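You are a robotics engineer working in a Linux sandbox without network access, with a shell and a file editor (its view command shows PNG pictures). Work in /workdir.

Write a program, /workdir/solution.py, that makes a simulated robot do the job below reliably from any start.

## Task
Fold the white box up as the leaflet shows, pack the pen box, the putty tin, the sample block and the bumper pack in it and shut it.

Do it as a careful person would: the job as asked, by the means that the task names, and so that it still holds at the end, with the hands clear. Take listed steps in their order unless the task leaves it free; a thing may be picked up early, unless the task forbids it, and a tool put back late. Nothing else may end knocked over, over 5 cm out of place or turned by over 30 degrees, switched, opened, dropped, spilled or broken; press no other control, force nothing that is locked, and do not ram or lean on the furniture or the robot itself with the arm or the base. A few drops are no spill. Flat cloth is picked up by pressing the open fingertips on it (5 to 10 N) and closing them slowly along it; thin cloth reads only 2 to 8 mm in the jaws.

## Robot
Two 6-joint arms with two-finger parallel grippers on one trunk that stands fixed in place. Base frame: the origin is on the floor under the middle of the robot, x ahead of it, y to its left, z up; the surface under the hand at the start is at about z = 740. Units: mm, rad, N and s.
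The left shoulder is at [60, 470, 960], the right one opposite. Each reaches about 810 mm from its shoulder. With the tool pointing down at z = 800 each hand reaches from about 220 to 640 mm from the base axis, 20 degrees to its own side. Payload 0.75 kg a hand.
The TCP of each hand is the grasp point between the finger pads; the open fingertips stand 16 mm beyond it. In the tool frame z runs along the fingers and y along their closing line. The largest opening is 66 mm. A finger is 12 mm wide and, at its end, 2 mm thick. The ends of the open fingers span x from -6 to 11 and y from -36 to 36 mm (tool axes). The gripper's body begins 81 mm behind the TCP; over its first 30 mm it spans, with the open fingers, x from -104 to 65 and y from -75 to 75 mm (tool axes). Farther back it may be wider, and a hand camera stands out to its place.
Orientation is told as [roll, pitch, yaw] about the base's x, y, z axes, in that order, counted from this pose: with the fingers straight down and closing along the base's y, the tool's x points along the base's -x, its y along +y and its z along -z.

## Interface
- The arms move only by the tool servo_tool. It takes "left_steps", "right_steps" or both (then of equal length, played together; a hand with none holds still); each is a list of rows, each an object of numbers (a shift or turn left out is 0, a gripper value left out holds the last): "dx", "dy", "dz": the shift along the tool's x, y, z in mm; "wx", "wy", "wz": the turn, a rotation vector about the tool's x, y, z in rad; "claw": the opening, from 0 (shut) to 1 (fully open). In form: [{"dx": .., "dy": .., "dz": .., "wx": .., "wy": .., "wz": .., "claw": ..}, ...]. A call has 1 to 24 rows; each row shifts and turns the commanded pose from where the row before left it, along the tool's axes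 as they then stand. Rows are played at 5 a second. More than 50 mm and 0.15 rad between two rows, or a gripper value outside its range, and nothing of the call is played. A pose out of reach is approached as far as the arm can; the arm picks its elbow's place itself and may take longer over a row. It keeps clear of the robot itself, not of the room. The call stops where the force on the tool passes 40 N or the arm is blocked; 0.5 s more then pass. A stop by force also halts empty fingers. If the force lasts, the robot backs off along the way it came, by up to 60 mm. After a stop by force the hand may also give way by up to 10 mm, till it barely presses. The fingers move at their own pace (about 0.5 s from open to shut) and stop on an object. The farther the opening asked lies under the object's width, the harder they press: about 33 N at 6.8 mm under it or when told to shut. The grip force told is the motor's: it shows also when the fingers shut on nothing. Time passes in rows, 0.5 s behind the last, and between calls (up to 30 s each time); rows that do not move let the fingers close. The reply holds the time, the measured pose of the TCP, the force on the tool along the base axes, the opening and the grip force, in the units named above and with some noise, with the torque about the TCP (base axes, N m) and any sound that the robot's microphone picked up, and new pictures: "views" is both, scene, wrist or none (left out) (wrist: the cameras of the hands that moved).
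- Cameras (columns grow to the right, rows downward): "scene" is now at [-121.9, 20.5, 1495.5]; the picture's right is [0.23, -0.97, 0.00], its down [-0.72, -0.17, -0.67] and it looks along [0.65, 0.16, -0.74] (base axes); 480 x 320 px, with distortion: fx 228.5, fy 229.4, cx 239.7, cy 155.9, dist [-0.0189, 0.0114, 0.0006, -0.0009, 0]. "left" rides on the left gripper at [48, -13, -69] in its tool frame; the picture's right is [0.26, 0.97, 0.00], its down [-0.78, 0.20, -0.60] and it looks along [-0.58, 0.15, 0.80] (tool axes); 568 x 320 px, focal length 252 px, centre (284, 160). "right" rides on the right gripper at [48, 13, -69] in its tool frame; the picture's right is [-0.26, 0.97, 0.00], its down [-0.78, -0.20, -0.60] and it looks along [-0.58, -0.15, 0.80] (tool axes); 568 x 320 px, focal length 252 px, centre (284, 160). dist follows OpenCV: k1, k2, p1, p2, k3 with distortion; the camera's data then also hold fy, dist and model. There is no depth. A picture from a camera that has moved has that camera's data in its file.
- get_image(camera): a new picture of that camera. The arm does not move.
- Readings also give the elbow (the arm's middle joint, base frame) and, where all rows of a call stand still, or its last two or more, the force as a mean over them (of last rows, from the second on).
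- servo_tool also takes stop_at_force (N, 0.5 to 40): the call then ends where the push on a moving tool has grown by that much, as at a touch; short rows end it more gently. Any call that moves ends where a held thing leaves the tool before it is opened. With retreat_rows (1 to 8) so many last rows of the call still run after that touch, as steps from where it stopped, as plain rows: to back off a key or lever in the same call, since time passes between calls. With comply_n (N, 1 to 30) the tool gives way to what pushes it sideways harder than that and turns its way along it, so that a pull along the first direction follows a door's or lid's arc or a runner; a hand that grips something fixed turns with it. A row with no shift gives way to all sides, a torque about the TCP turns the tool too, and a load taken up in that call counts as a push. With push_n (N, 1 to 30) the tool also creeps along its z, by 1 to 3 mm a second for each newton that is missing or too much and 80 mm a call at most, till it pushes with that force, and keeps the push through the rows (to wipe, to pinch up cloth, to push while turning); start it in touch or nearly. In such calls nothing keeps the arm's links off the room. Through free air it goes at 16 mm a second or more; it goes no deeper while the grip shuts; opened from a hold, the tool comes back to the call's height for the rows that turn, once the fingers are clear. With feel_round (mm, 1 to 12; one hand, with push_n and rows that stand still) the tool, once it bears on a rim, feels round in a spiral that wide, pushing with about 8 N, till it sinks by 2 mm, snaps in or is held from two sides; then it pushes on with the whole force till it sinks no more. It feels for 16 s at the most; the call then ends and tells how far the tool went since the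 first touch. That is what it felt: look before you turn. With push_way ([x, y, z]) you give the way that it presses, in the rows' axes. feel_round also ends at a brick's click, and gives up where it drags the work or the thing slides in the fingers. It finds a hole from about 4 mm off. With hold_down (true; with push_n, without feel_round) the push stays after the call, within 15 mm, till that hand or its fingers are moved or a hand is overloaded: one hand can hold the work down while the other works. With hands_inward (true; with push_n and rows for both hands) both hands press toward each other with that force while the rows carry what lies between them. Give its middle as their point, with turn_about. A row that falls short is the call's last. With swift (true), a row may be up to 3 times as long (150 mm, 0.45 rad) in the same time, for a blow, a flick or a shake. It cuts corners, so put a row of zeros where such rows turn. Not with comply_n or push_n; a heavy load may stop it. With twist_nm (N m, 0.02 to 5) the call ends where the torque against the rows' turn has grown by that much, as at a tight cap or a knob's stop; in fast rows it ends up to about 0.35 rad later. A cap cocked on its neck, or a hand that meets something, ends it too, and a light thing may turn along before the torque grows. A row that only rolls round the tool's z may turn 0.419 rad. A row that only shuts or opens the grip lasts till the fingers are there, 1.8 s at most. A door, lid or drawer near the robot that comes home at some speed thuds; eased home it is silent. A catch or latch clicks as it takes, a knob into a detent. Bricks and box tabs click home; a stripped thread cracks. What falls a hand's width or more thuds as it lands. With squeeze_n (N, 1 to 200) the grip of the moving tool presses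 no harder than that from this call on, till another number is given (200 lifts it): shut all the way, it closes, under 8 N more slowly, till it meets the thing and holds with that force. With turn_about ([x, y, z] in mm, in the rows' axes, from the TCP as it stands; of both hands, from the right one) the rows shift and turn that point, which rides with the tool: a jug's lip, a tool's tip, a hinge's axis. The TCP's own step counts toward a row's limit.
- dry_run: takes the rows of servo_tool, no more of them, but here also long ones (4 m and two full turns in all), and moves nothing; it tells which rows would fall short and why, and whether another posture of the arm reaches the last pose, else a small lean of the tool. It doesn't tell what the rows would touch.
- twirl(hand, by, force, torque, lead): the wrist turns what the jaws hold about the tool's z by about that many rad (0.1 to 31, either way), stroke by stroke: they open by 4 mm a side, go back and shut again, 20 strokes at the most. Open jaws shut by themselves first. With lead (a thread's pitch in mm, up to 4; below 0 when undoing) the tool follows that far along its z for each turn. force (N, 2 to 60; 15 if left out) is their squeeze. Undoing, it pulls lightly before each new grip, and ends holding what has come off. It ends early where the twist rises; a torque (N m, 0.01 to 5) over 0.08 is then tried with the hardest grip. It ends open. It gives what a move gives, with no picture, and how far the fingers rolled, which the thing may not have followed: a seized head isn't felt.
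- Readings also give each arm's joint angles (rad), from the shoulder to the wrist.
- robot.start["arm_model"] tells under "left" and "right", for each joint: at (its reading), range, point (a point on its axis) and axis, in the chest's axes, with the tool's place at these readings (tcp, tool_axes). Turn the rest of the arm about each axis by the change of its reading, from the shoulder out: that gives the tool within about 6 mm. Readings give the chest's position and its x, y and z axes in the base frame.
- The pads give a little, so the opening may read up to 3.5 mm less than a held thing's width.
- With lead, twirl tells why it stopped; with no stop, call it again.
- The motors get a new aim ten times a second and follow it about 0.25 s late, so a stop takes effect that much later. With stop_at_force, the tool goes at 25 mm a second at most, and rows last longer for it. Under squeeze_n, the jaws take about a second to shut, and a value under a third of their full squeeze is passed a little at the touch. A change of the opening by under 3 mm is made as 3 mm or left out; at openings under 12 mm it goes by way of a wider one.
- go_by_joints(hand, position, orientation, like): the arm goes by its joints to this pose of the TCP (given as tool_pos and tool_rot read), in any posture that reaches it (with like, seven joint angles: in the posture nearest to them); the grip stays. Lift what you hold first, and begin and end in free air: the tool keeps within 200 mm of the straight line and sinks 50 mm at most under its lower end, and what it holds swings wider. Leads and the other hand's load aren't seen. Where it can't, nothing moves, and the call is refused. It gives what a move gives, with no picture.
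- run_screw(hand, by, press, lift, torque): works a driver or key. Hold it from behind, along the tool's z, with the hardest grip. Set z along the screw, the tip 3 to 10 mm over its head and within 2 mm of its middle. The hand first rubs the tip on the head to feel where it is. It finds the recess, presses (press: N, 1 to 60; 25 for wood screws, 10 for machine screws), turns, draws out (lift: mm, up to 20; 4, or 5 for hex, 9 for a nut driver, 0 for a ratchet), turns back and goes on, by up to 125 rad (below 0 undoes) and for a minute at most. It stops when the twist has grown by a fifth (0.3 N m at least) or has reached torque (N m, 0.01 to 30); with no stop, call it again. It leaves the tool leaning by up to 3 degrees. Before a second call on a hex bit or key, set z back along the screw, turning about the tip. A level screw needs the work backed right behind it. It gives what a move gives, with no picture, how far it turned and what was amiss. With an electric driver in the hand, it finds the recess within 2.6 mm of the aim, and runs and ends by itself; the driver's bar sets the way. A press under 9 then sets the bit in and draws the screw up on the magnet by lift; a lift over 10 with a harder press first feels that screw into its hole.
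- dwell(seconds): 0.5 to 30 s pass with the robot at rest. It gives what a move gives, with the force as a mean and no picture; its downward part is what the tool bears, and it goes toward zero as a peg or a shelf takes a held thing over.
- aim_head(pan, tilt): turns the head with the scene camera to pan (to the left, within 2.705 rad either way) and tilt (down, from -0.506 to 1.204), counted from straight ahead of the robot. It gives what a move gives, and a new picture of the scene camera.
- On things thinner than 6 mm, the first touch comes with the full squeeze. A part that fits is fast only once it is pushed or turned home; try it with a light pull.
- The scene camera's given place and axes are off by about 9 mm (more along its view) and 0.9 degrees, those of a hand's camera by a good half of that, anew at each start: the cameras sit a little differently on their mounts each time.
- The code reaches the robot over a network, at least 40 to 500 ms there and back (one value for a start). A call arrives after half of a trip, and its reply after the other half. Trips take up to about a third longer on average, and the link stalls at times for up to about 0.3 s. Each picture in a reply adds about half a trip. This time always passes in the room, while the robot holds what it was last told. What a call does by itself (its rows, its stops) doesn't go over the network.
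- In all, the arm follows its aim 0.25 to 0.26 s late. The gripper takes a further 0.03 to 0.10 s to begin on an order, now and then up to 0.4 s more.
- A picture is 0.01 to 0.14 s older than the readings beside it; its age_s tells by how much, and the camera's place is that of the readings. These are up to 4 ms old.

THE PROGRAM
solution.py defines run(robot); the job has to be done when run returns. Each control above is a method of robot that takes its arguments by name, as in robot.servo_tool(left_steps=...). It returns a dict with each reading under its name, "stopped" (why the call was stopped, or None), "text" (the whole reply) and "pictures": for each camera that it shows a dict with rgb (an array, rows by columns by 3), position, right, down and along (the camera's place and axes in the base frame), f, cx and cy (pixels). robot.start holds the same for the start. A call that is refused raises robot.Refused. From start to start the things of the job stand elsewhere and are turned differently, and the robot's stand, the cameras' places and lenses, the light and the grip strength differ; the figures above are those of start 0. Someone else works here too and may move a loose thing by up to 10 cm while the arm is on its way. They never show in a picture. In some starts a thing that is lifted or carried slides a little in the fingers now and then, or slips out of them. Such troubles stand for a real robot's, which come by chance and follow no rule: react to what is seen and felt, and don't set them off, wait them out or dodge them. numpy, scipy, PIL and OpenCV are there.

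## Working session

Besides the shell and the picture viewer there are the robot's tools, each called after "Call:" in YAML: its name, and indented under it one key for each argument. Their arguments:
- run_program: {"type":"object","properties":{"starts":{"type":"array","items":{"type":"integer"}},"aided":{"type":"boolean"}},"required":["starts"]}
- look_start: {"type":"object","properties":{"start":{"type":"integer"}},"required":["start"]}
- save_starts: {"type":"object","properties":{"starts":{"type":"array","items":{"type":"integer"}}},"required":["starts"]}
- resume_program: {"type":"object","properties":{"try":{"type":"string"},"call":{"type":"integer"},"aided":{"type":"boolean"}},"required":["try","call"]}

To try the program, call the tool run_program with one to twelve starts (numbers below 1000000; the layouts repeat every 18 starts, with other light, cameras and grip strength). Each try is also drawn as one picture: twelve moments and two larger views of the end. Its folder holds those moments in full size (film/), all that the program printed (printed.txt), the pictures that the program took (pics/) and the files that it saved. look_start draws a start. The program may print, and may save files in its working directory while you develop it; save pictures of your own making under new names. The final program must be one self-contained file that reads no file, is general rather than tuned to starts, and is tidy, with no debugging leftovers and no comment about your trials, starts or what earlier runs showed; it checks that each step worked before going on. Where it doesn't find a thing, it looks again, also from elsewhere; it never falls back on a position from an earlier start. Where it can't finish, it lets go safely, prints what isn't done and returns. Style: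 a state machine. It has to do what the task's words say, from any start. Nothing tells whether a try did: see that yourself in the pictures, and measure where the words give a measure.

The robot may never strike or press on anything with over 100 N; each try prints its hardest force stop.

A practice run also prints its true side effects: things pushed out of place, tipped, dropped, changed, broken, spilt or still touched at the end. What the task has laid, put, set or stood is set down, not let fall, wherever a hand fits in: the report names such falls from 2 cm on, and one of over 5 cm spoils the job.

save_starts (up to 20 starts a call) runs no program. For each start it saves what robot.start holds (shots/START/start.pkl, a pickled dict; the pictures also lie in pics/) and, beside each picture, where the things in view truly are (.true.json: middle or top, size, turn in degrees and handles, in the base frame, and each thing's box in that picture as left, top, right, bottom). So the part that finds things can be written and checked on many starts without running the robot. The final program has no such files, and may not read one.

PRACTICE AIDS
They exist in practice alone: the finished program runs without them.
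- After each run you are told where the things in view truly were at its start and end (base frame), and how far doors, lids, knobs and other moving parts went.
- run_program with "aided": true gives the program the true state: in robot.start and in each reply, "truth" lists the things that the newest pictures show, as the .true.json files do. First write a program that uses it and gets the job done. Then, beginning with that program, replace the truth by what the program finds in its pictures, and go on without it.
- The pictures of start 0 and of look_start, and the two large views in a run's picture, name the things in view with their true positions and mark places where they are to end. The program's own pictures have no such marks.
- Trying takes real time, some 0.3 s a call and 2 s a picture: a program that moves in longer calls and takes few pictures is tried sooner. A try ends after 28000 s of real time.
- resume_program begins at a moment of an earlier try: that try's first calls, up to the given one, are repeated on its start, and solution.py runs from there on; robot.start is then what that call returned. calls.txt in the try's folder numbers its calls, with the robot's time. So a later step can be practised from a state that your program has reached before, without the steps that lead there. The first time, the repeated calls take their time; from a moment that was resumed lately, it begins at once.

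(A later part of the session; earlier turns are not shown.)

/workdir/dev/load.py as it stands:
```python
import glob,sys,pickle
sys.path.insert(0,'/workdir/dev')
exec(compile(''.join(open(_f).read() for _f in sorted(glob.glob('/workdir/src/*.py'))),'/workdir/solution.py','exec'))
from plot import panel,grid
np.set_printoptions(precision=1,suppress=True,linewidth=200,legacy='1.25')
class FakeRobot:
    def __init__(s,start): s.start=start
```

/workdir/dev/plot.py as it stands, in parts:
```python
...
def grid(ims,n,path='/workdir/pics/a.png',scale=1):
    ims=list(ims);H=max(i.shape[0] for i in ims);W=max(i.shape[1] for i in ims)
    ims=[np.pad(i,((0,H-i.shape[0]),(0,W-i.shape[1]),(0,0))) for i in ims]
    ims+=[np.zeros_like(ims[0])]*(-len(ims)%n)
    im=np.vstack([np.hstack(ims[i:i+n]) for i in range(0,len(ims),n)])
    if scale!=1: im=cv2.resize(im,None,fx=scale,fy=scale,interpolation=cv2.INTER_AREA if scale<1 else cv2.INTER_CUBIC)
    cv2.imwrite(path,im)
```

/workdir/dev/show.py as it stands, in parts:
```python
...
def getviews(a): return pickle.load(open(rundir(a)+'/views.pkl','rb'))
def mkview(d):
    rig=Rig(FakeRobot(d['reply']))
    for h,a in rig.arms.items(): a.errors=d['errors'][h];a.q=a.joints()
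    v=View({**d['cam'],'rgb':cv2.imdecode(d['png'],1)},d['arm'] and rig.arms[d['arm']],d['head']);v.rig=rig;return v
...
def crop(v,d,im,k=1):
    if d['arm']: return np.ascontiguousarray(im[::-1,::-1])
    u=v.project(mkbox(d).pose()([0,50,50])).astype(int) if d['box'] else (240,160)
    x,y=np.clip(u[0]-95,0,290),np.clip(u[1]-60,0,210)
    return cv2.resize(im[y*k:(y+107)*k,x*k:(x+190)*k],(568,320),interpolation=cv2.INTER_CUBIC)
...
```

View /workdir/runs/089_start3/film.png

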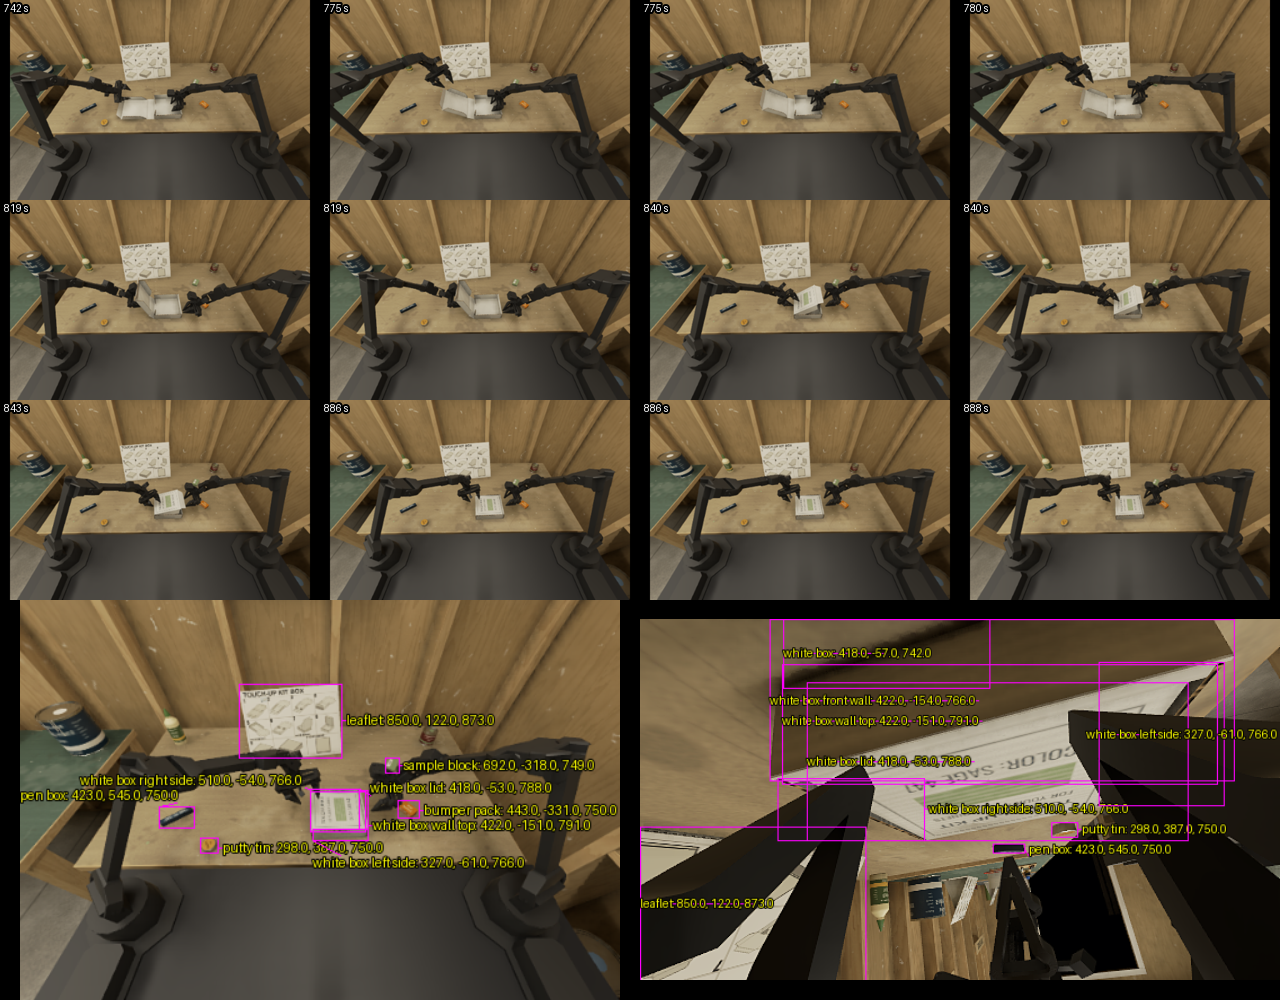

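```bash
cd /workdir; cp dev/e.py dev/close.py; for f in twist anvil roof pry wings; do echo "#### $f"; cat dev/$f.py; done; echo; echo "### 083"; sed -n '/^SNAP=/,$p' runs/083_start3/solution.py | tail -n +2
```

```text
#### twist
def clamp(job,arm,name,along,force=20):
    rig=job.rig;C=job.box.crease(name)
    O=np.linspace(JAW,31,8)
    def stroke(lean,flip):
        Rm=job.astride(name,lean,flip,8)
        P=[tip_at(C((28,along,1.5)),Rm,low_corner(Rm,o,-flip)) for o in O]
        return P+[P[0].shifted(60*UP)]
    P=stroke(*job.best(arm,stroke,itertools.product([int(np.sign(-along))*a for a in (36,28,43,20)],(1,-1))))
    job.approach(arm,P[0],1.0,60*UP);rig.move(arm,push=-force*UP)
    rig.play({arm:arm.through(P[1:-1])},{arm:O[1:]/JAW})
    return P
def unclamp(job,arm,P):
    job.rig.play({arm:arm.through(P[-2::-1])},{arm:np.linspace(arm.claw,1,8)});job.leave(arm,65*UP)
def experiment(job):
    rig,L,R=job.rig,job.left,job.right
    C=job.box.crease('front');inward=C.R[:,0];flip=-1
    def at(lean,front,rim,r,tilt,opening,side,off=-1.5):
        F=job.box.folded({'front':front,'rim':rim}).frames()['rim']
        return tip_at(F((0,-145.6-r,off)),job.astride('front',lean,flip,-tilt),fingertip(opening,side))
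    rig.move(R,R.aim().shifted(8*UP),push=1.5*inward+1.5*UP)
    rig.move(R,at(0,15,7,37,42,66,flip,-6),at(0,25,8,20,45,66,flip,-6),at(0,32,8,1.5,45,66,flip,-2),step=10)
    rig.step(R,at(0,32,8,1.5,45,66,flip,-2))
    O=np.linspace(66,0,9)[1:]
    rig.play({R:R.through([at(0,32,8,1.5,45,max(o,3),flip) for o in O]+[at(0,32,8,1.5,45,3,flip)]*2)},{R:list(O/JAW)+[0,0]},squeeze_n=200)
    DEV.tip['right']=fingertip()
    for f,a in [(26,30),(20,50),(14,70),(10,90),(8,105),(8,114)]:
        rig.step(R,at(0,f,a,1.5,85-f-a,0,0,0),most=4);note('   ',f,a,R.push@C.R)
    rig.call('dwell',seconds=7);job.view(L)
    for f,a in [(12,90),(18,65)]: rig.step(R,at(0,f,a,1.5,90-f-a,0,0,0),most=2)
    rig.play({R:[R.q]*3},{R:0.3},{R:0*UP});rig.shift(R,-65*R.aim().R[:,2]);true_locate(job);job.view(L)
    mark('hem')
#### anvil
def clamp(job,arm,name,along,force=20,end=28):
    rig=job.rig;C=job.box.crease(name)
    O=np.linspace(JAW,end,8)
    def stroke(lean,flip):
        Rm=job.astride(name,lean,flip,8)
        P=[tip_at(C((28,along,1.5)),Rm,low_corner(Rm,o,-flip)) for o in O]
        return P+[P[0].shifted(60*UP)]
    P=stroke(*job.best(arm,stroke,itertools.product([int(np.sign(-along))*a for a in (36,28,43,20)],(1,-1))))
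    job.approach(arm,P[0],1.0,60*UP);rig.move(arm,push=-force*UP,squeeze_n=200)
    return P,lambda:rig.play({arm:arm.through(P[1:-1])},{arm:O[1:]/JAW},{arm:-(force+6)*UP})
def unclamp(job,arm,P):
    job.rig.play({arm:arm.through(P[-2::-1])},{arm:np.linspace(arm.claw,1,8)},{arm:-12*UP});job.leave(arm,65*UP)
def poke_plan(job,arm,points,options,extra=()):
    def stroke(*option):
        Rm=leaning(arm.name,points[0],*rad(option))
        return [tip_at(p,Rm) for p in points]
    return stroke(*job.best(arm,stroke,options,0.0))
def push_side(job,arm,name):
    rig=job.rig;C=job.box.crease(name);along=60 if name=='side-' else -60
    pts=[C((u,along,38)) for u in (-42,-28,-20,-14,-9,-5)]
    P=poke_plan(job,arm,pts,itertools.product((20,30,10,40),(0,15,-15,30,-30),(0,45,-45,90)))
    job.approach(arm,P[0],0.0,30*UP)
    for p in P[1:]: rig.step(arm,p,most=4)
    rig.step(arm,P[-1],most=4);rig.call('dwell',seconds=3)
    rig.follow(arm,[P[2],P[2].shifted(35*UP)],[0*UP]*2,step=5)
def experiment(job):
    rig,L,R=job.rig,job.left,job.right
    flip=-1
    true_locate(job);DEV.quiet=True
    job.leave(L,70*UP);PL,close=clamp(job,L,'side-',60,24,end=26);true_locate(job,False);DEV.quiet=False
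    rig.press(L,27);C=job.box.crease('front');inward=C.R[:,0]
    P=lambda u,z,t,o: planar(job,R,'front',30,np.interp(t,(-6,10,35),(-22,-10,-8)),flip,t,u,z,o)
    DEV.tip['right']=fingertip(66,flip)
    rig.move(R,P(-72,75,35,66),claw=1.0);rig.move(R,P(-72,40,35,66),P(-62,2,35,66))
    for f in (12,25,40,55,68,78,85,89):
        t=np.interp(f,(40,90),(35,-6));K=rot_y(rad(f))@(-50,0,-1.5)+12*vec(np.sin(rad(t+5)),0,-np.cos(rad(t+5)))
        rig.step(R,P(K[0],max(K[2],1.5),t,66),1.0,6)
        if f==55: close();rig.press(L,29)
    rig.move(R,P(-2,9,-6,66),step=8);rig.move(R,push=R.push*(1,1,0)-24*UP)
    rig.play({R:[R.q]*5},{R:0.85},{R:inward-26*UP},squeeze_n=10)
    rig.press(R,27);mark('anvil')
    unclamp(job,L,PL);true_locate(job,False)
    push_side(job,L,'side+');true_locate(job,False)
    mark('both')
    roll(job)
def roll(job):
    rig,L,R=job.rig,job.left,job.right;C=job.box.crease('front')
    B=[50,65,80,95,110,125,140,155,168,178]
    F=[job.box.folded({'front':90,'rim':min(b,90),'inner':b-min(b,90)}).frames()['inner'] for b in B]
    Q=poke_plan(job,L,[f((55,-152.3-30,-4)) for f in F],itertools.product((40,45,50,35),(0,15,-15,30,-30),(0,45,-45,90,-90,135)))
    job.approach(L,Q[0],0.0,30*UP)
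    for q,b in zip(Q[1:],B[1:]):
        rig.step(L,q,most=9);note('   ',b,L.push@C.R,R.opening())
        if norm(L.lag())>14: break
    mark('over')
    job.view(L);job.view(R)
#### roof
def experiment(job):
    rig,L,R=job.rig,job.left,job.right;C=job.box.crease('front');inward=C.R[:,0];flip=-1
    B=[48,65,85,105,125,140,152,162]
    F=[job.box.folded({'front':90,'rim':min(b,95),'inner':b-min(b,95)}).frames()['inner'] for b in B]
    pts=[f((60,-152.3-30,-4)) for f in F];Rm=leaning('left',pts[0],*rad((50,-20,-60)));Q=[tip_at(p,Rm) for p in pts]
    DEV.quiet=True;job.approach(L,Q[0],0.0,20*UP)
    for q,b in zip(Q[1:],B[1:]): DEV.quiet=b<150;rig.step(L,q,most=7)
    DEV.tip['right']=fingertip(0,0)
    def P(o):
        t=np.interp(o,(10,64),(0,6));Rm=job.astride('front',-22,flip,t)
        return tip_at(C((o-1.5,30,1.5)),Rm,low_corner(Rm,o,-flip))
    off=(R.aim().p-P(64).p)*(1,0,1);note(off)
    for O in ([58,52,46,40],[34,28,24,20]):
        rig.play({R:R.through([P(o).shifted(off) for o in O])},{R:np.array(O)/JAW},{R:R.push*UP},squeeze_n=200)
    mark('taken')
    job.leave(L,C.R@(25,0,45))
    for o in (16,13,10,6,0):
        rig.move(R,P(max(o,9.7)).shifted(off),claw=o/JAW,push=-10*UP)
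    rig.call('dwell',seconds=1)
    mark('squeezed')
    rig.move(R,push=0*UP);rig.play({R:[R.q]*3},{R:0.5});job.leave(R,60*UP);job.view();job.view(L);job.view(R)
    mark('front')
#### pry
def pry(job,arm,name,width,along,end,bite,tilt=8):
    rig=job.rig;C=job.box.crease(name);inward=C.R[:,0]
    A=rad(end*np.linspace(0,1,9)**1.5)
    def stroke(lean,flip):
        Rm=job.astride(name,lean,flip,-tilt)
        tips=[vec(-width-8,along,-1.2)]+[rot_y(a)@(-width,along,-1.2) for a in A]
        return [tip_at(C(t),Rm,low_corner(Rm,JAW,flip)) for t in tips]
    opt=job.best(arm,stroke,itertools.product((0,)+LEANS,(1,-1)));P=stroke(*opt);DEV.tip[arm.name]=fingertip(JAW,opt[1])
    higher=job.touch_down(arm,P[0],1.0);P=[p.shifted(higher) for p in P]
    rig.follow(arm,[P[0],P[1],P[1]],[-2*UP,5*inward-2*UP,(bite-1)*inward-3*UP])
    met=arm.pose().p-P[1].p;note('met',met@C.R);P=[p.shifted(met) for p in P]
    F=[C.R@rot_y(a)@(bite,0,np.interp(deg(a),(0,12),(0,170))/width) for a in A[1:]]
    for i in (0,2,4,6): rig.follow(arm,P[2+i:4+i],F[i:i+2])
    rig.call('dwell',seconds=3)
    rig.follow(arm,[P[-2],P[-3],P[-3].shifted(-18*inward)],[0*UP]*3,step=12)
def sweep(job,arm,peak):
    rig=job.rig;name='back';C=job.box.crease(name);a0=job.box.angles
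    def stroke(lean,flip):
        out=[]
        for s in np.linspace(0,1,9):
            b=a0['back']+s*(peak-a0['back']);E=C.back(job.box.folded({'back':b}).frames()['flap']((0,369,-1.5)))
            t=np.interp(b+a0['lid'],(30,100),(45,0));K=E+18*vec(np.sin(rad(t+5)),0,-np.cos(rad(t+5)))
            out.append(planar(job,arm,name,0,lean,flip,t,K[0],max(K[2],2)))
        return [out[0].shifted(-30*C.R[:,0])]+out
    P=stroke(*job.best(arm,stroke,itertools.product((0,)+LEANS,(1,-1))))
    job.approach(arm,P[0],1.0)
    for p in P[1:]: rig.step(arm,p,most=2.5)
    rig.call('dwell',seconds=7)
    rig.follow(arm,[P[-2],P[-3],P[-4],P[-5],P[-6],P[-6].shifted(-25*C.R[:,0]),P[-6].shifted(-25*C.R[:,0]+70*UP)],[0*UP]*7,step=16)
def experiment(job):
    rig,L,R=job.rig,job.left,job.right
    pry(job,L,'lid',223.2,0,30,8);true_locate(job)
    mark('pried')
    sweep(job,L,92);true_locate(job)
    mark('back')
#### wings
def twist(job,arm,name,peak):
    rig=job.rig;C=job.box.crease(name);s={'+':1,'-':-1}.get(name[-1],0)
    A=np.linspace(0,peak,8)
    def stroke(flip,inc):
        out=[]
        for a in A:
            e=rad(np.interp(a,(0,90),(inc,25)) if s else 90-inc)
            out.append(tip_at(C(rot_y(rad(a))@(-27 if s else -23,-s*53,0)),C.R@rot_y(rad(a))@frame(vec(np.sin(e),(s or 1)*np.cos(e),0),flip*UP)))
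        return out
    P=stroke(*job.best(arm,stroke,itertools.product((1,-1),(25,15,8) if s else (0,)+LEANS),20))
    job.approach(arm,P[0],0.5,-45*P[0].R[:,2]);rig.play({arm:[arm.q]*4},{arm:0.0},squeeze_n=200)
    rig.move(arm,*P[1:],step=18);rig.call('dwell',seconds=2)
    rig.move(arm,P[-2],P[-3],P[-4],step=18);rig.play({arm:[arm.q]*2},{arm:0.2});rig.shift(arm,-45*P[-4].R[:,2])
    true_locate(job);note(tsum())
def press_over(job,arm,name,peak):
    rig=job.rig;s={'+':1,'-':-1}.get(name[-1],0);a0=job.box.angles;along=-s*25
    wide=-40*np.cos(rad(a0[name]))-12
    K=[((wide,4),(wide+66,4),d) for d in (0,.33,.66)]+[((-21,0),(45,0),1)]
    for a in np.linspace(70,peak,8):
        u,_,n=rot_y(rad(a))@(-28,0,-1.5);K.append(((u,n-1.5),(45,0),1))
    O=[min(norm(np.subtract(a,b)),JAW) for a,b,_ in K]
    def stroke(lean,flip):
        out=[]
        for (a,b,down),o in zip(K,O):
            B=job.box.folded({k:a0[k]*(1-down) for k in('back','lid')});C=B.crease(name);e=rad(90-lean)
            Rm=C.R@rot_y(np.pi/2+np.arctan2(a[1]-b[1],b[0]-a[0]))@frame(vec(np.sin(e),(s or 1)*np.cos(e),0),-flip*UP)
            out.append(tip_at(C((b[0]+2,along,b[1]+1.5)),Rm,low_corner(Rm,o,-flip)));out[-1].box=B
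        return out
    opt=job.best(arm,stroke,itertools.product((25,35,42) if s else (0,)+LEANS,(1,-1)));P=stroke(*opt);DEV.tip[arm.name]=fingertip(JAW,opt[1])
    job.approach(arm,P[0],1.0,-55*P[0].R[:,2]);rig.move(arm,*P[1:4],step=12);rig.move(arm,push=-20*UP);DEV.quiet=False
    for p,o,k in zip(P[4:],O[4:],K[4:]):
        DEV.tip[arm.name]=fingertip(o,opt[1]);rig.move(arm,p,step=12,claw=(o-2)/JAW)
    DEV.quiet=True;rig.call('dwell',seconds=5);note(tsum())
    Q=arm.through(P[-2:4:-1],20);rig.play({arm:Q},{arm:np.linspace(O[-2],O[5],len(Q))/JAW},{arm:0*UP});job.leave(arm,75*UP);true_locate(job);note(tsum())
def experiment(job):
    rig,L,R=job.rig,job.left,job.right;DEV.quiet=True
    press_over(job,L,'wing-',156);mark('w1')
    press_over(job,L,'wing+',156);mark('w2')
    press_over(job,L,'flap',172);mark('flap')

### 083
def twist(job,arm,name,peak):
    rig=job.rig;C=job.box.crease(name);s={'+':1,'-':-1}.get(name[-1],0)
    A=np.linspace(0,peak,8)
    def stroke(flip,inc):
        out=[]
        for a in A:
            e=rad(np.interp(a,(0,90),(inc,25)) if s else 90-inc)
            out.append(tip_at(C(rot_y(rad(a))@(-27 if s else -23,-s*53,0)),C.R@rot_y(rad(a))@frame(vec(np.sin(e),(s or 1)*np.cos(e),0),flip*UP)))
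        return out
    P=stroke(*job.best(arm,stroke,itertools.product((1,-1),(25,15,8) if s else (0,)+LEANS),20))
    job.approach(arm,P[0],0.5,-45*P[0].R[:,2]);rig.play({arm:[arm.q]*4},{arm:0.0},squeeze_n=200)
    rig.move(arm,*P[1:],step=18);rig.call('dwell',seconds=2)
    rig.move(arm,P[-2],P[-3],P[-4],step=18);rig.play({arm:[arm.q]*2},{arm:0.2});rig.shift(arm,-45*P[-4].R[:,2])
    true_locate(job);note(tsum())
def press_over(job,arm,name,peak):
    rig=job.rig;s={'+':1,'-':-1}.get(name[-1],0);a0=job.box.angles;along=-s*25
    start=60-40*np.cos(rad(a0[name]))
    K=[((start-66,0),(start,0),d) for d in (0,.33,.66,1)]
    for a in np.linspace(max(a0[name],60),peak,8):
        u,_,n=rot_y(rad(a))@(-25,0,-1.5);K.append(((u,n-1.5),(np.interp(a,(105,140),(start,54)),np.interp(a,(105,140),(0,6))),1))
    O=[min(norm(np.subtract(a,b)),JAW) for a,b,_ in K]
    def stroke(lean,flip):
        out=[]
        for (a,b,down),o in zip(K,O):
            B=job.box.folded({k:a0[k]*(1-down) for k in('back','lid')});C=B.crease(name)
            e=rad(90-lean*(down if s else 1))
            Rm=C.R@rot_y(np.pi/2+np.arctan2(a[1]-b[1],b[0]-a[0]))@frame(vec(np.sin(e),(s or 1)*np.cos(e),0),-flip*UP)
            out.append(tip_at(C((a[0],along,a[1]+1.5)),Rm,low_corner(Rm,o,flip)));out[-1].box=B
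        return out
    if s:
        def stroke(lean,flip):
            out=[]
            for (a,b,down),o in zip(K,O):
                B=job.box.folded({k:a0[k]*(1-down) for k in('back','lid')});C=B.crease(name);e=rad(90-lean)
                Rm=C.R@rot_y(np.pi/2+np.arctan2(a[1]-b[1],b[0]-a[0]))@frame(vec(np.sin(e),s*np.cos(e),0),-flip*UP)
                out.append(tip_at(C((a[0],along,a[1]+1.5)),Rm,low_corner(Rm,o,flip)));out[-1].box=B
            return out
    opt=job.best(arm,stroke,itertools.product((35,42,25) if s else (0,)+LEANS,(1,-1)));P=stroke(*opt);DEV.tip[arm.name]=fingertip(JAW,opt[1])
    job.approach(arm,P[0].shifted(-4*P[0].R[:,2]),1.0,-55*P[0].R[:,2]);rig.move(arm,*P[1:4],step=12);rig.move(arm,push=-8*UP);DEV.quiet=False
    for p,o,k in zip(P[4:],O[4:],K[4:]):
        DEV.tip[arm.name]=fingertip(o,opt[1]);rig.move(arm,p,step=12,claw=o/JAW,push=-np.interp(k[1][1],(0,3),(8,5))*UP)
    DEV.quiet=True;rig.call('dwell',seconds=5);job.view(arm);note(tsum())
    rig.play({arm:arm.through(P[-2:4:-1],60)},{arm:np.array(O[-2:4:-1])/JAW},{arm:0*UP});job.leave(arm,75*UP);true_locate(job);note(tsum())
def experiment(job):
    rig,L,R=job.rig,job.left,job.right;DEV.quiet=True
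    twist(job,L,'wing-',112);twist(job,L,'wing+',112);twist(job,L,'flap',85);mark('twisted')
    press_over(job,L,'wing-',156);mark('w1')
    press_over(job,L,'wing+',156);mark('w2')
    press_over(job,L,'flap',172);mark('flap')
```

```bash
cd /workdir; for r in 030 034 050 076 078; do echo "### $r"; sed -n '/^SNAP=/,$p' runs/${r}_start3/solution.py | tail -n +2; done; cat dev/off.py; cat dev/show.py
```

```text
### 030
def experiment(job):
    rig,L,R=job.rig,job.left,job.right;job.front_arm,job.lid_arm=R,L
    job.hold(L,0,55);true_locate(job)
    for n,s in (('side+',-1),('side-',1)):
        for k in range(3):
            job.pinch_up(R,n,49.5,(-40*s,-60*s));true_locate(job)
            if job.box.angles[n]>4: break
        else: return
        job.hook_over(R,n,49.5,(-40*s,-60*s),120,3.5);true_locate(job)
    mark('sides')
    for n in ('front ear-','front ear+'):
        job.fold_ear(R,n);true_locate(job);job.view(R)
    mark('ears')
    job.pinch_up(R,'inner',45.3,(0,));true_locate(job);job.view(R)
    mark('edge')
### 034
def experiment(job):
    rig,L,R=job.rig,job.left,job.right;job.front_arm,job.lid_arm=R,L
    DEV.quiet=True
    for n in ('front ear-','front ear+'):
        job.fold_ear(R,n,125);true_locate(job);note(tsum())
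    mark('ears');DEV.quiet=False
    job.hook_over(R,'front',101,(0,),88,140,6,0);true_locate(job);job.view(R)
    mark('front')
### 050
PATH=[(8,10,42,66),(11,22,35,66),(14,35,27,66),(17,48,18,66),(20,62,10,66),(25,75,10,60),(33,85,10,50),(45,90,10,40),(58,92,10,35),(70,95,10,30),(80,100,10,30),(85,110,10,30),(86,120,10,30),(86,130,10,30)]
def grip(job,arm,name,W,along,depth=16):
    rig=job.rig;C=job.box.crease(name);a=job.box.angles[name]
    def stroke(lean,flip):
        Rm=job.astride(name,lean,flip,a-90)
        return [tip_at(C(rot_y(rad(a))@(-W+d,along,0)),Rm) for d in (depth,-25)]
    P=stroke(*job.best(arm,stroke,itertools.product(LEANS,(1,-1)),30))
    job.approach(arm,P[0],0.45,P[1].p-P[0].p);rig.play({arm:[arm.q]*4},{arm:0.0})
    return P
def experiment(job):
    rig,L,R=job.rig,job.left,job.right;job.front_arm,job.lid_arm=R,L
    DEV.quiet=True;job.leave(L,70*UP);job.rest(R);true_locate(job)
    G=grip(job,L,'side-',49.5,-30);rig.shift(L,42*UP,step=8);job.view()
    note([DEV.truth['white box '+n]['centre'] for n in ('inner wall','lid') ])
    C=job.box.crease('front');inward=C.R[:,0];W=101.1
    def at(lean,flip,front,rim,inner,r,tilt,opening,side,off=-1.5):
        F=job.box.folded({'front':front,'rim':rim,'inner':inner}).frames()['inner']
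        return tip_at(F((0,-152.3-r,off)),job.astride('front',lean,flip,-tilt),fingertip(opening,side))
    def stroke(lean,flip):
        Rm=job.astride('front',lean,flip,-45)
        return [tip_at(C((u,0,-1.2)),Rm,low_corner(Rm,JAW,flip)) for u in (-W+9,-W-20)]+[at(lean,flip,f,b-min(b/2,10),min(b/2,10),32,t,o,flip,-1.5-max(0,85-t-f-b)*0.22) for f,b,t,o in PATH]
    lean,flip=opt=job.best(R,stroke,itertools.product((0,)+LEANS,(1,-1)));P=stroke(*opt)
    DEV.tip['right']=fingertip(JAW,flip)
    job.approach(R,P[1].shifted(3*UP),1.0);rig.move(R,P[0].shifted(3*UP),step=8);rig.move(R,P[0],push=-10*UP)
    rig.move(L,G[0].shifted(15*UP),step=8);rig.play({L:[L.q]*3},{L:0.45});rig.move(L,G[1].shifted(15*UP),step=12);job.view(R)
    job.hold(L,-10,70,22);true_locate(job)
    mark('wedged');DEV.quiet=False
    rig.move(R,P[0].shifted(8*UP),push=2*inward+UP)
    for p,w in zip(P[2:],PATH):
        DEV.tip['right']=fingertip(w[3],flip);rig.step(R,p,w[3]/JAW);note('   ',w,'push',R.push@C.R)
    DEV.views.clear();job.view(R);job.view(L)
    mark('over')
    job.leave(R,60*UP);job.view(R);true_locate(job);mark('free')
### 076
def experiment(job):
    rig,L,R=job.rig,job.left,job.right;flip=-1
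    job.rest(L);true_locate(job);C=job.box.crease('front')
    Rm=job.astride('front',-10,flip,0);P=tip_at(C((6,0,52)),Rm,low_corner(Rm))
    rig.move(R,P.shifted(15*UP),claw=0.0);rig.move(R,P.shifted(2*UP),step=8)
    for f in (6,12,18,24,30): rig.move(R,P,push=-f*UP);note(rig.reply['text'][-150:].split('\n')[-1],true_angles()['rim'])
    job.leave(R,40*UP);job.view(R)
    note(list(rig.reply.keys()))
    mark('front')
### 078
def pry(job,arm,name,width,along,end,bite,tilt=8):
    rig=job.rig;C=job.box.crease(name);inward=C.R[:,0]
    A=rad(end*np.linspace(0,1,9)**1.5)
    def stroke(lean,flip):
        Rm=job.astride(name,lean,flip,-tilt)
        tips=[vec(-width-8,along,-1.2)]+[rot_y(a)@(-width,along,-1.2) for a in A]
        return [tip_at(C(t),Rm,low_corner(Rm,JAW,flip)) for t in tips]
    opt=job.best(arm,stroke,itertools.product((0,)+LEANS,(1,-1)));P=stroke(*opt);DEV.tip[arm.name]=fingertip(JAW,opt[1])
    higher=job.touch_down(arm,P[0],1.0);P=[p.shifted(higher) for p in P]
    rig.follow(arm,[P[0],P[1],P[1]],[-2*UP,5*inward-2*UP,(bite+2)*inward-3*UP])
    met=arm.pose().p-P[1].p;note('met',met@C.R);P=[p.shifted(met) for p in P]
    rig.follow(arm,P[2:],[C.R@rot_y(a)@(bite,0,np.interp(deg(a),(0,12),(0,170))/width) for a in A[1:]])
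    rig.call('dwell',seconds=3)
    rig.follow(arm,[P[-2],P[-3],P[-3].shifted(-18*inward)],[0*UP]*3,step=12)
def sweep(job,arm,name,width,along,start,peak):
    rig=job.rig;C=job.box.crease(name)
    A=np.linspace(start,peak,9)
    def stroke(lean,flip):
        out=[]
        for a in A:
            t=np.interp(a,(20,90),(45,12));K=rot_y(rad(a))@(-width,along,-1.5)+16*vec(np.sin(rad(t+5)),0,-np.cos(rad(t+5)))
            out.append(planar(job,arm,name,along,lean,flip,t,K[0],max(K[2],2)))
        return [out[0].shifted(-30*C.R[:,0])]+out
    P=stroke(*job.best(arm,stroke,itertools.product((0,)+LEANS,(1,-1))))
    job.approach(arm,P[0],1.0)
    for p in P[1:]: rig.step(arm,p,most=2.5)
    rig.call('dwell',seconds=7)
    rig.follow(arm,[P[-2],P[-3],P[-4],P[-5],P[-6],P[-6].shifted(-25*C.R[:,0]),P[-6].shifted(-25*C.R[:,0]+110*UP)],[0*UP]*7,step=16)
def experiment(job):
    rig,L,R=job.rig,job.left,job.right
    DEV.quiet=True;job.hold(R,0,-38,22,(45,),(30,));rig.press(R,27);true_locate(job)
    for n in ('back ear-','back ear+'):
        job.fold_ear(L,n,154);job.view(L);true_locate(job);note(tsum())
    mark('ears');DEV.quiet=False
    pry(job,L,'back',272.5,0,32,3.5);true_locate(job);note(DEV.truth['white box lid flap']['centre'])
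    mark('pried')
    sweep(job,L,'back',272.5,0,2,98);true_locate(job)
    mark('back')
# offline job from a snapshot: job=offline('064','hem')
import os,sys,glob,pickle
os.chdir('/tmp')
exec(''.join(open(f).read() for f in sorted(glob.glob('/workdir/src/*.py')))+open('/workdir/dev/harness.py').read())
def note(*a): print(*a)
class Fake:
    def __init__(s,r): s.start=r
def offline(run,name):
    d=sorted(glob.glob('/workdir/runs/'+run+'*'))[0]
    s=pickle.load(open(d+'/snaps.pkl','rb'))[name]
    job=Job(Fake(pickle.load(open('/workdir/shots/3/start.pkl','rb'))))
    job.__dict__.update(unpack(s['job'],job))
    for h,a in job.rig.arms.items(): a.__dict__.update(unpack(s['arms'][h],job))
    return job
def why(job,arm,poses,opening=JAW):
    o=job.obstacles(arm)
    for p in poses:
        q=(postures(arm.name,p) or [None])[0]
        if q is None: print('  far');continue
        t,b,r=o.gaps(q,opening,getattr(p,'box',None));print('  ',p.p.round(),deg(q).round(),in_range(q),'table %.0f box %.0f(%d) rest %.0f(%d)'%(t[FINGERS:].min(),b[FINGERS:].min(),b[FINGERS:].argmin(),r.min(),r.argmin()-FINGERS))
def dry(job,after={}):
    "kinematic stand-in for the robot; after = angles to set at marks"
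    global mark,true_locate
    T=[0]
    def call(self,control,**kw):
        r=dict(self.reply);r['stopped']=None;r['text']=''
        T[0]+=kw.get('seconds',0.8)+0.2*max([len(v) for k,v in kw.items() if k.endswith('_steps')]+[0]);r['time']=T[0]
        for h,a in self.arms.items():
            r[h+'_joint angles']=np.insert(a.q-a.offsets(a.q),2,0);r[h+'_ft_force']=-a.push;r[h+'_opening']=a.claw*JAW
        self.reply=r;return r
    Rig.call=call;Job.view=lambda s,a=None:None;job.rig.call('x')
    def mark(n): print('MARK',n,round(T[0]));job.box.angles.update(after.get(n,{}))
    def true_locate(j,look=True): pass
    best=Job.best
    def b2(self,arm,stroke,options,opening=JAW):
        options=list(options)
        try: return best(self,arm,stroke,options,opening)
        except Trouble:
            for o in options[:2]: print(o);why(self,arm,stroke(*o),opening)
            raise
    Job.best=b2
    exec(open('/workdir/dev/e.py').read(),globals());experiment(job)
# usage: show.py run(prefix or -) cols scale n1 n2 ... (call numbers; none = all)
from load import *
def rundir(a): return sorted(glob.glob('/workdir/runs/'+('' if a=='-' else a)+'*'))[-1 if a=='-' else 0]
def getviews(a): return pickle.load(open(rundir(a)+'/views.pkl','rb'))
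def mkview(d):
    rig=Rig(FakeRobot(d['reply']))
    for h,a in rig.arms.items(): a.errors=d['errors'][h];a.q=a.joints()
    v=View({**d['cam'],'rgb':cv2.imdecode(d['png'],1)},d['arm'] and rig.arms[d['arm']],d['head']);v.rig=rig;return v
def mkbox(d): b=d['box'][2];return Box(*b['place'],b['angles'])
def crop(v,d,im,k=1):
    if d['arm']: return np.ascontiguousarray(im[::-1,::-1])
    u=v.project(mkbox(d).pose()([0,50,50])).astype(int) if d['box'] else (240,160)
    x,y=np.clip(u[0]-95,0,290),np.clip(u[1]-60,0,210)
    return cv2.resize(im[y*k:(y+107)*k,x*k:(x+190)*k],(568,320),interpolation=cv2.INTER_CUBIC)
if __name__=='__main__':
    ns=list(map(int,sys.argv[4:]));ims=[]
    for d in getviews(sys.argv[1]):
        if ns and (d['n'] not in ns if ns[0]>0 else d['n']<-ns[0]): continue
        v=mkview(d);im=crop(v,d,v.rgb[...,::-1]);cv2.putText(im,f"{d['n']} {d['arm'] or ''}",(5,20),0,.7,(0,255,255),2);ims.append(im)
    grid(ims,int(sys.argv[2]),scale=float(sys.argv[3]))
```

```bash
cd /workdir/dev; cat load.py; python3 - <<'E'
from show import *
ims=[]
for r,pick in (('017',[1,3]),('064',[0,-1]),('075',[-3,-2,-1]),('078',[1]),('084',[0]),('089',[-2,-1]),('030',[-1])):
    V=getviews(r)
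    for i in pick:
        d=V[i];v=mkview(d);im=crop(v,d,v.rgb[...,::-1]);cv2.putText(im,f"{r} {d['n']} {d['arm'] or ''}",(5,20),0,.7,(0,255,255),2);ims.append(im)
grid(ims,3,scale=1.0)
E
```

```text
import glob,sys,pickle
sys.path.insert(0,'/workdir/dev')
exec(compile(''.join(open(_f).read() for _f in sorted(glob.glob('/workdir/src/*.py'))),'/workdir/solution.py','exec'))
from plot import panel,grid
np.set_printoptions(precision=1,suppress=True,linewidth=200,legacy='1.25')
class FakeRobot:
    def __init__(s,start): s.start=start
```

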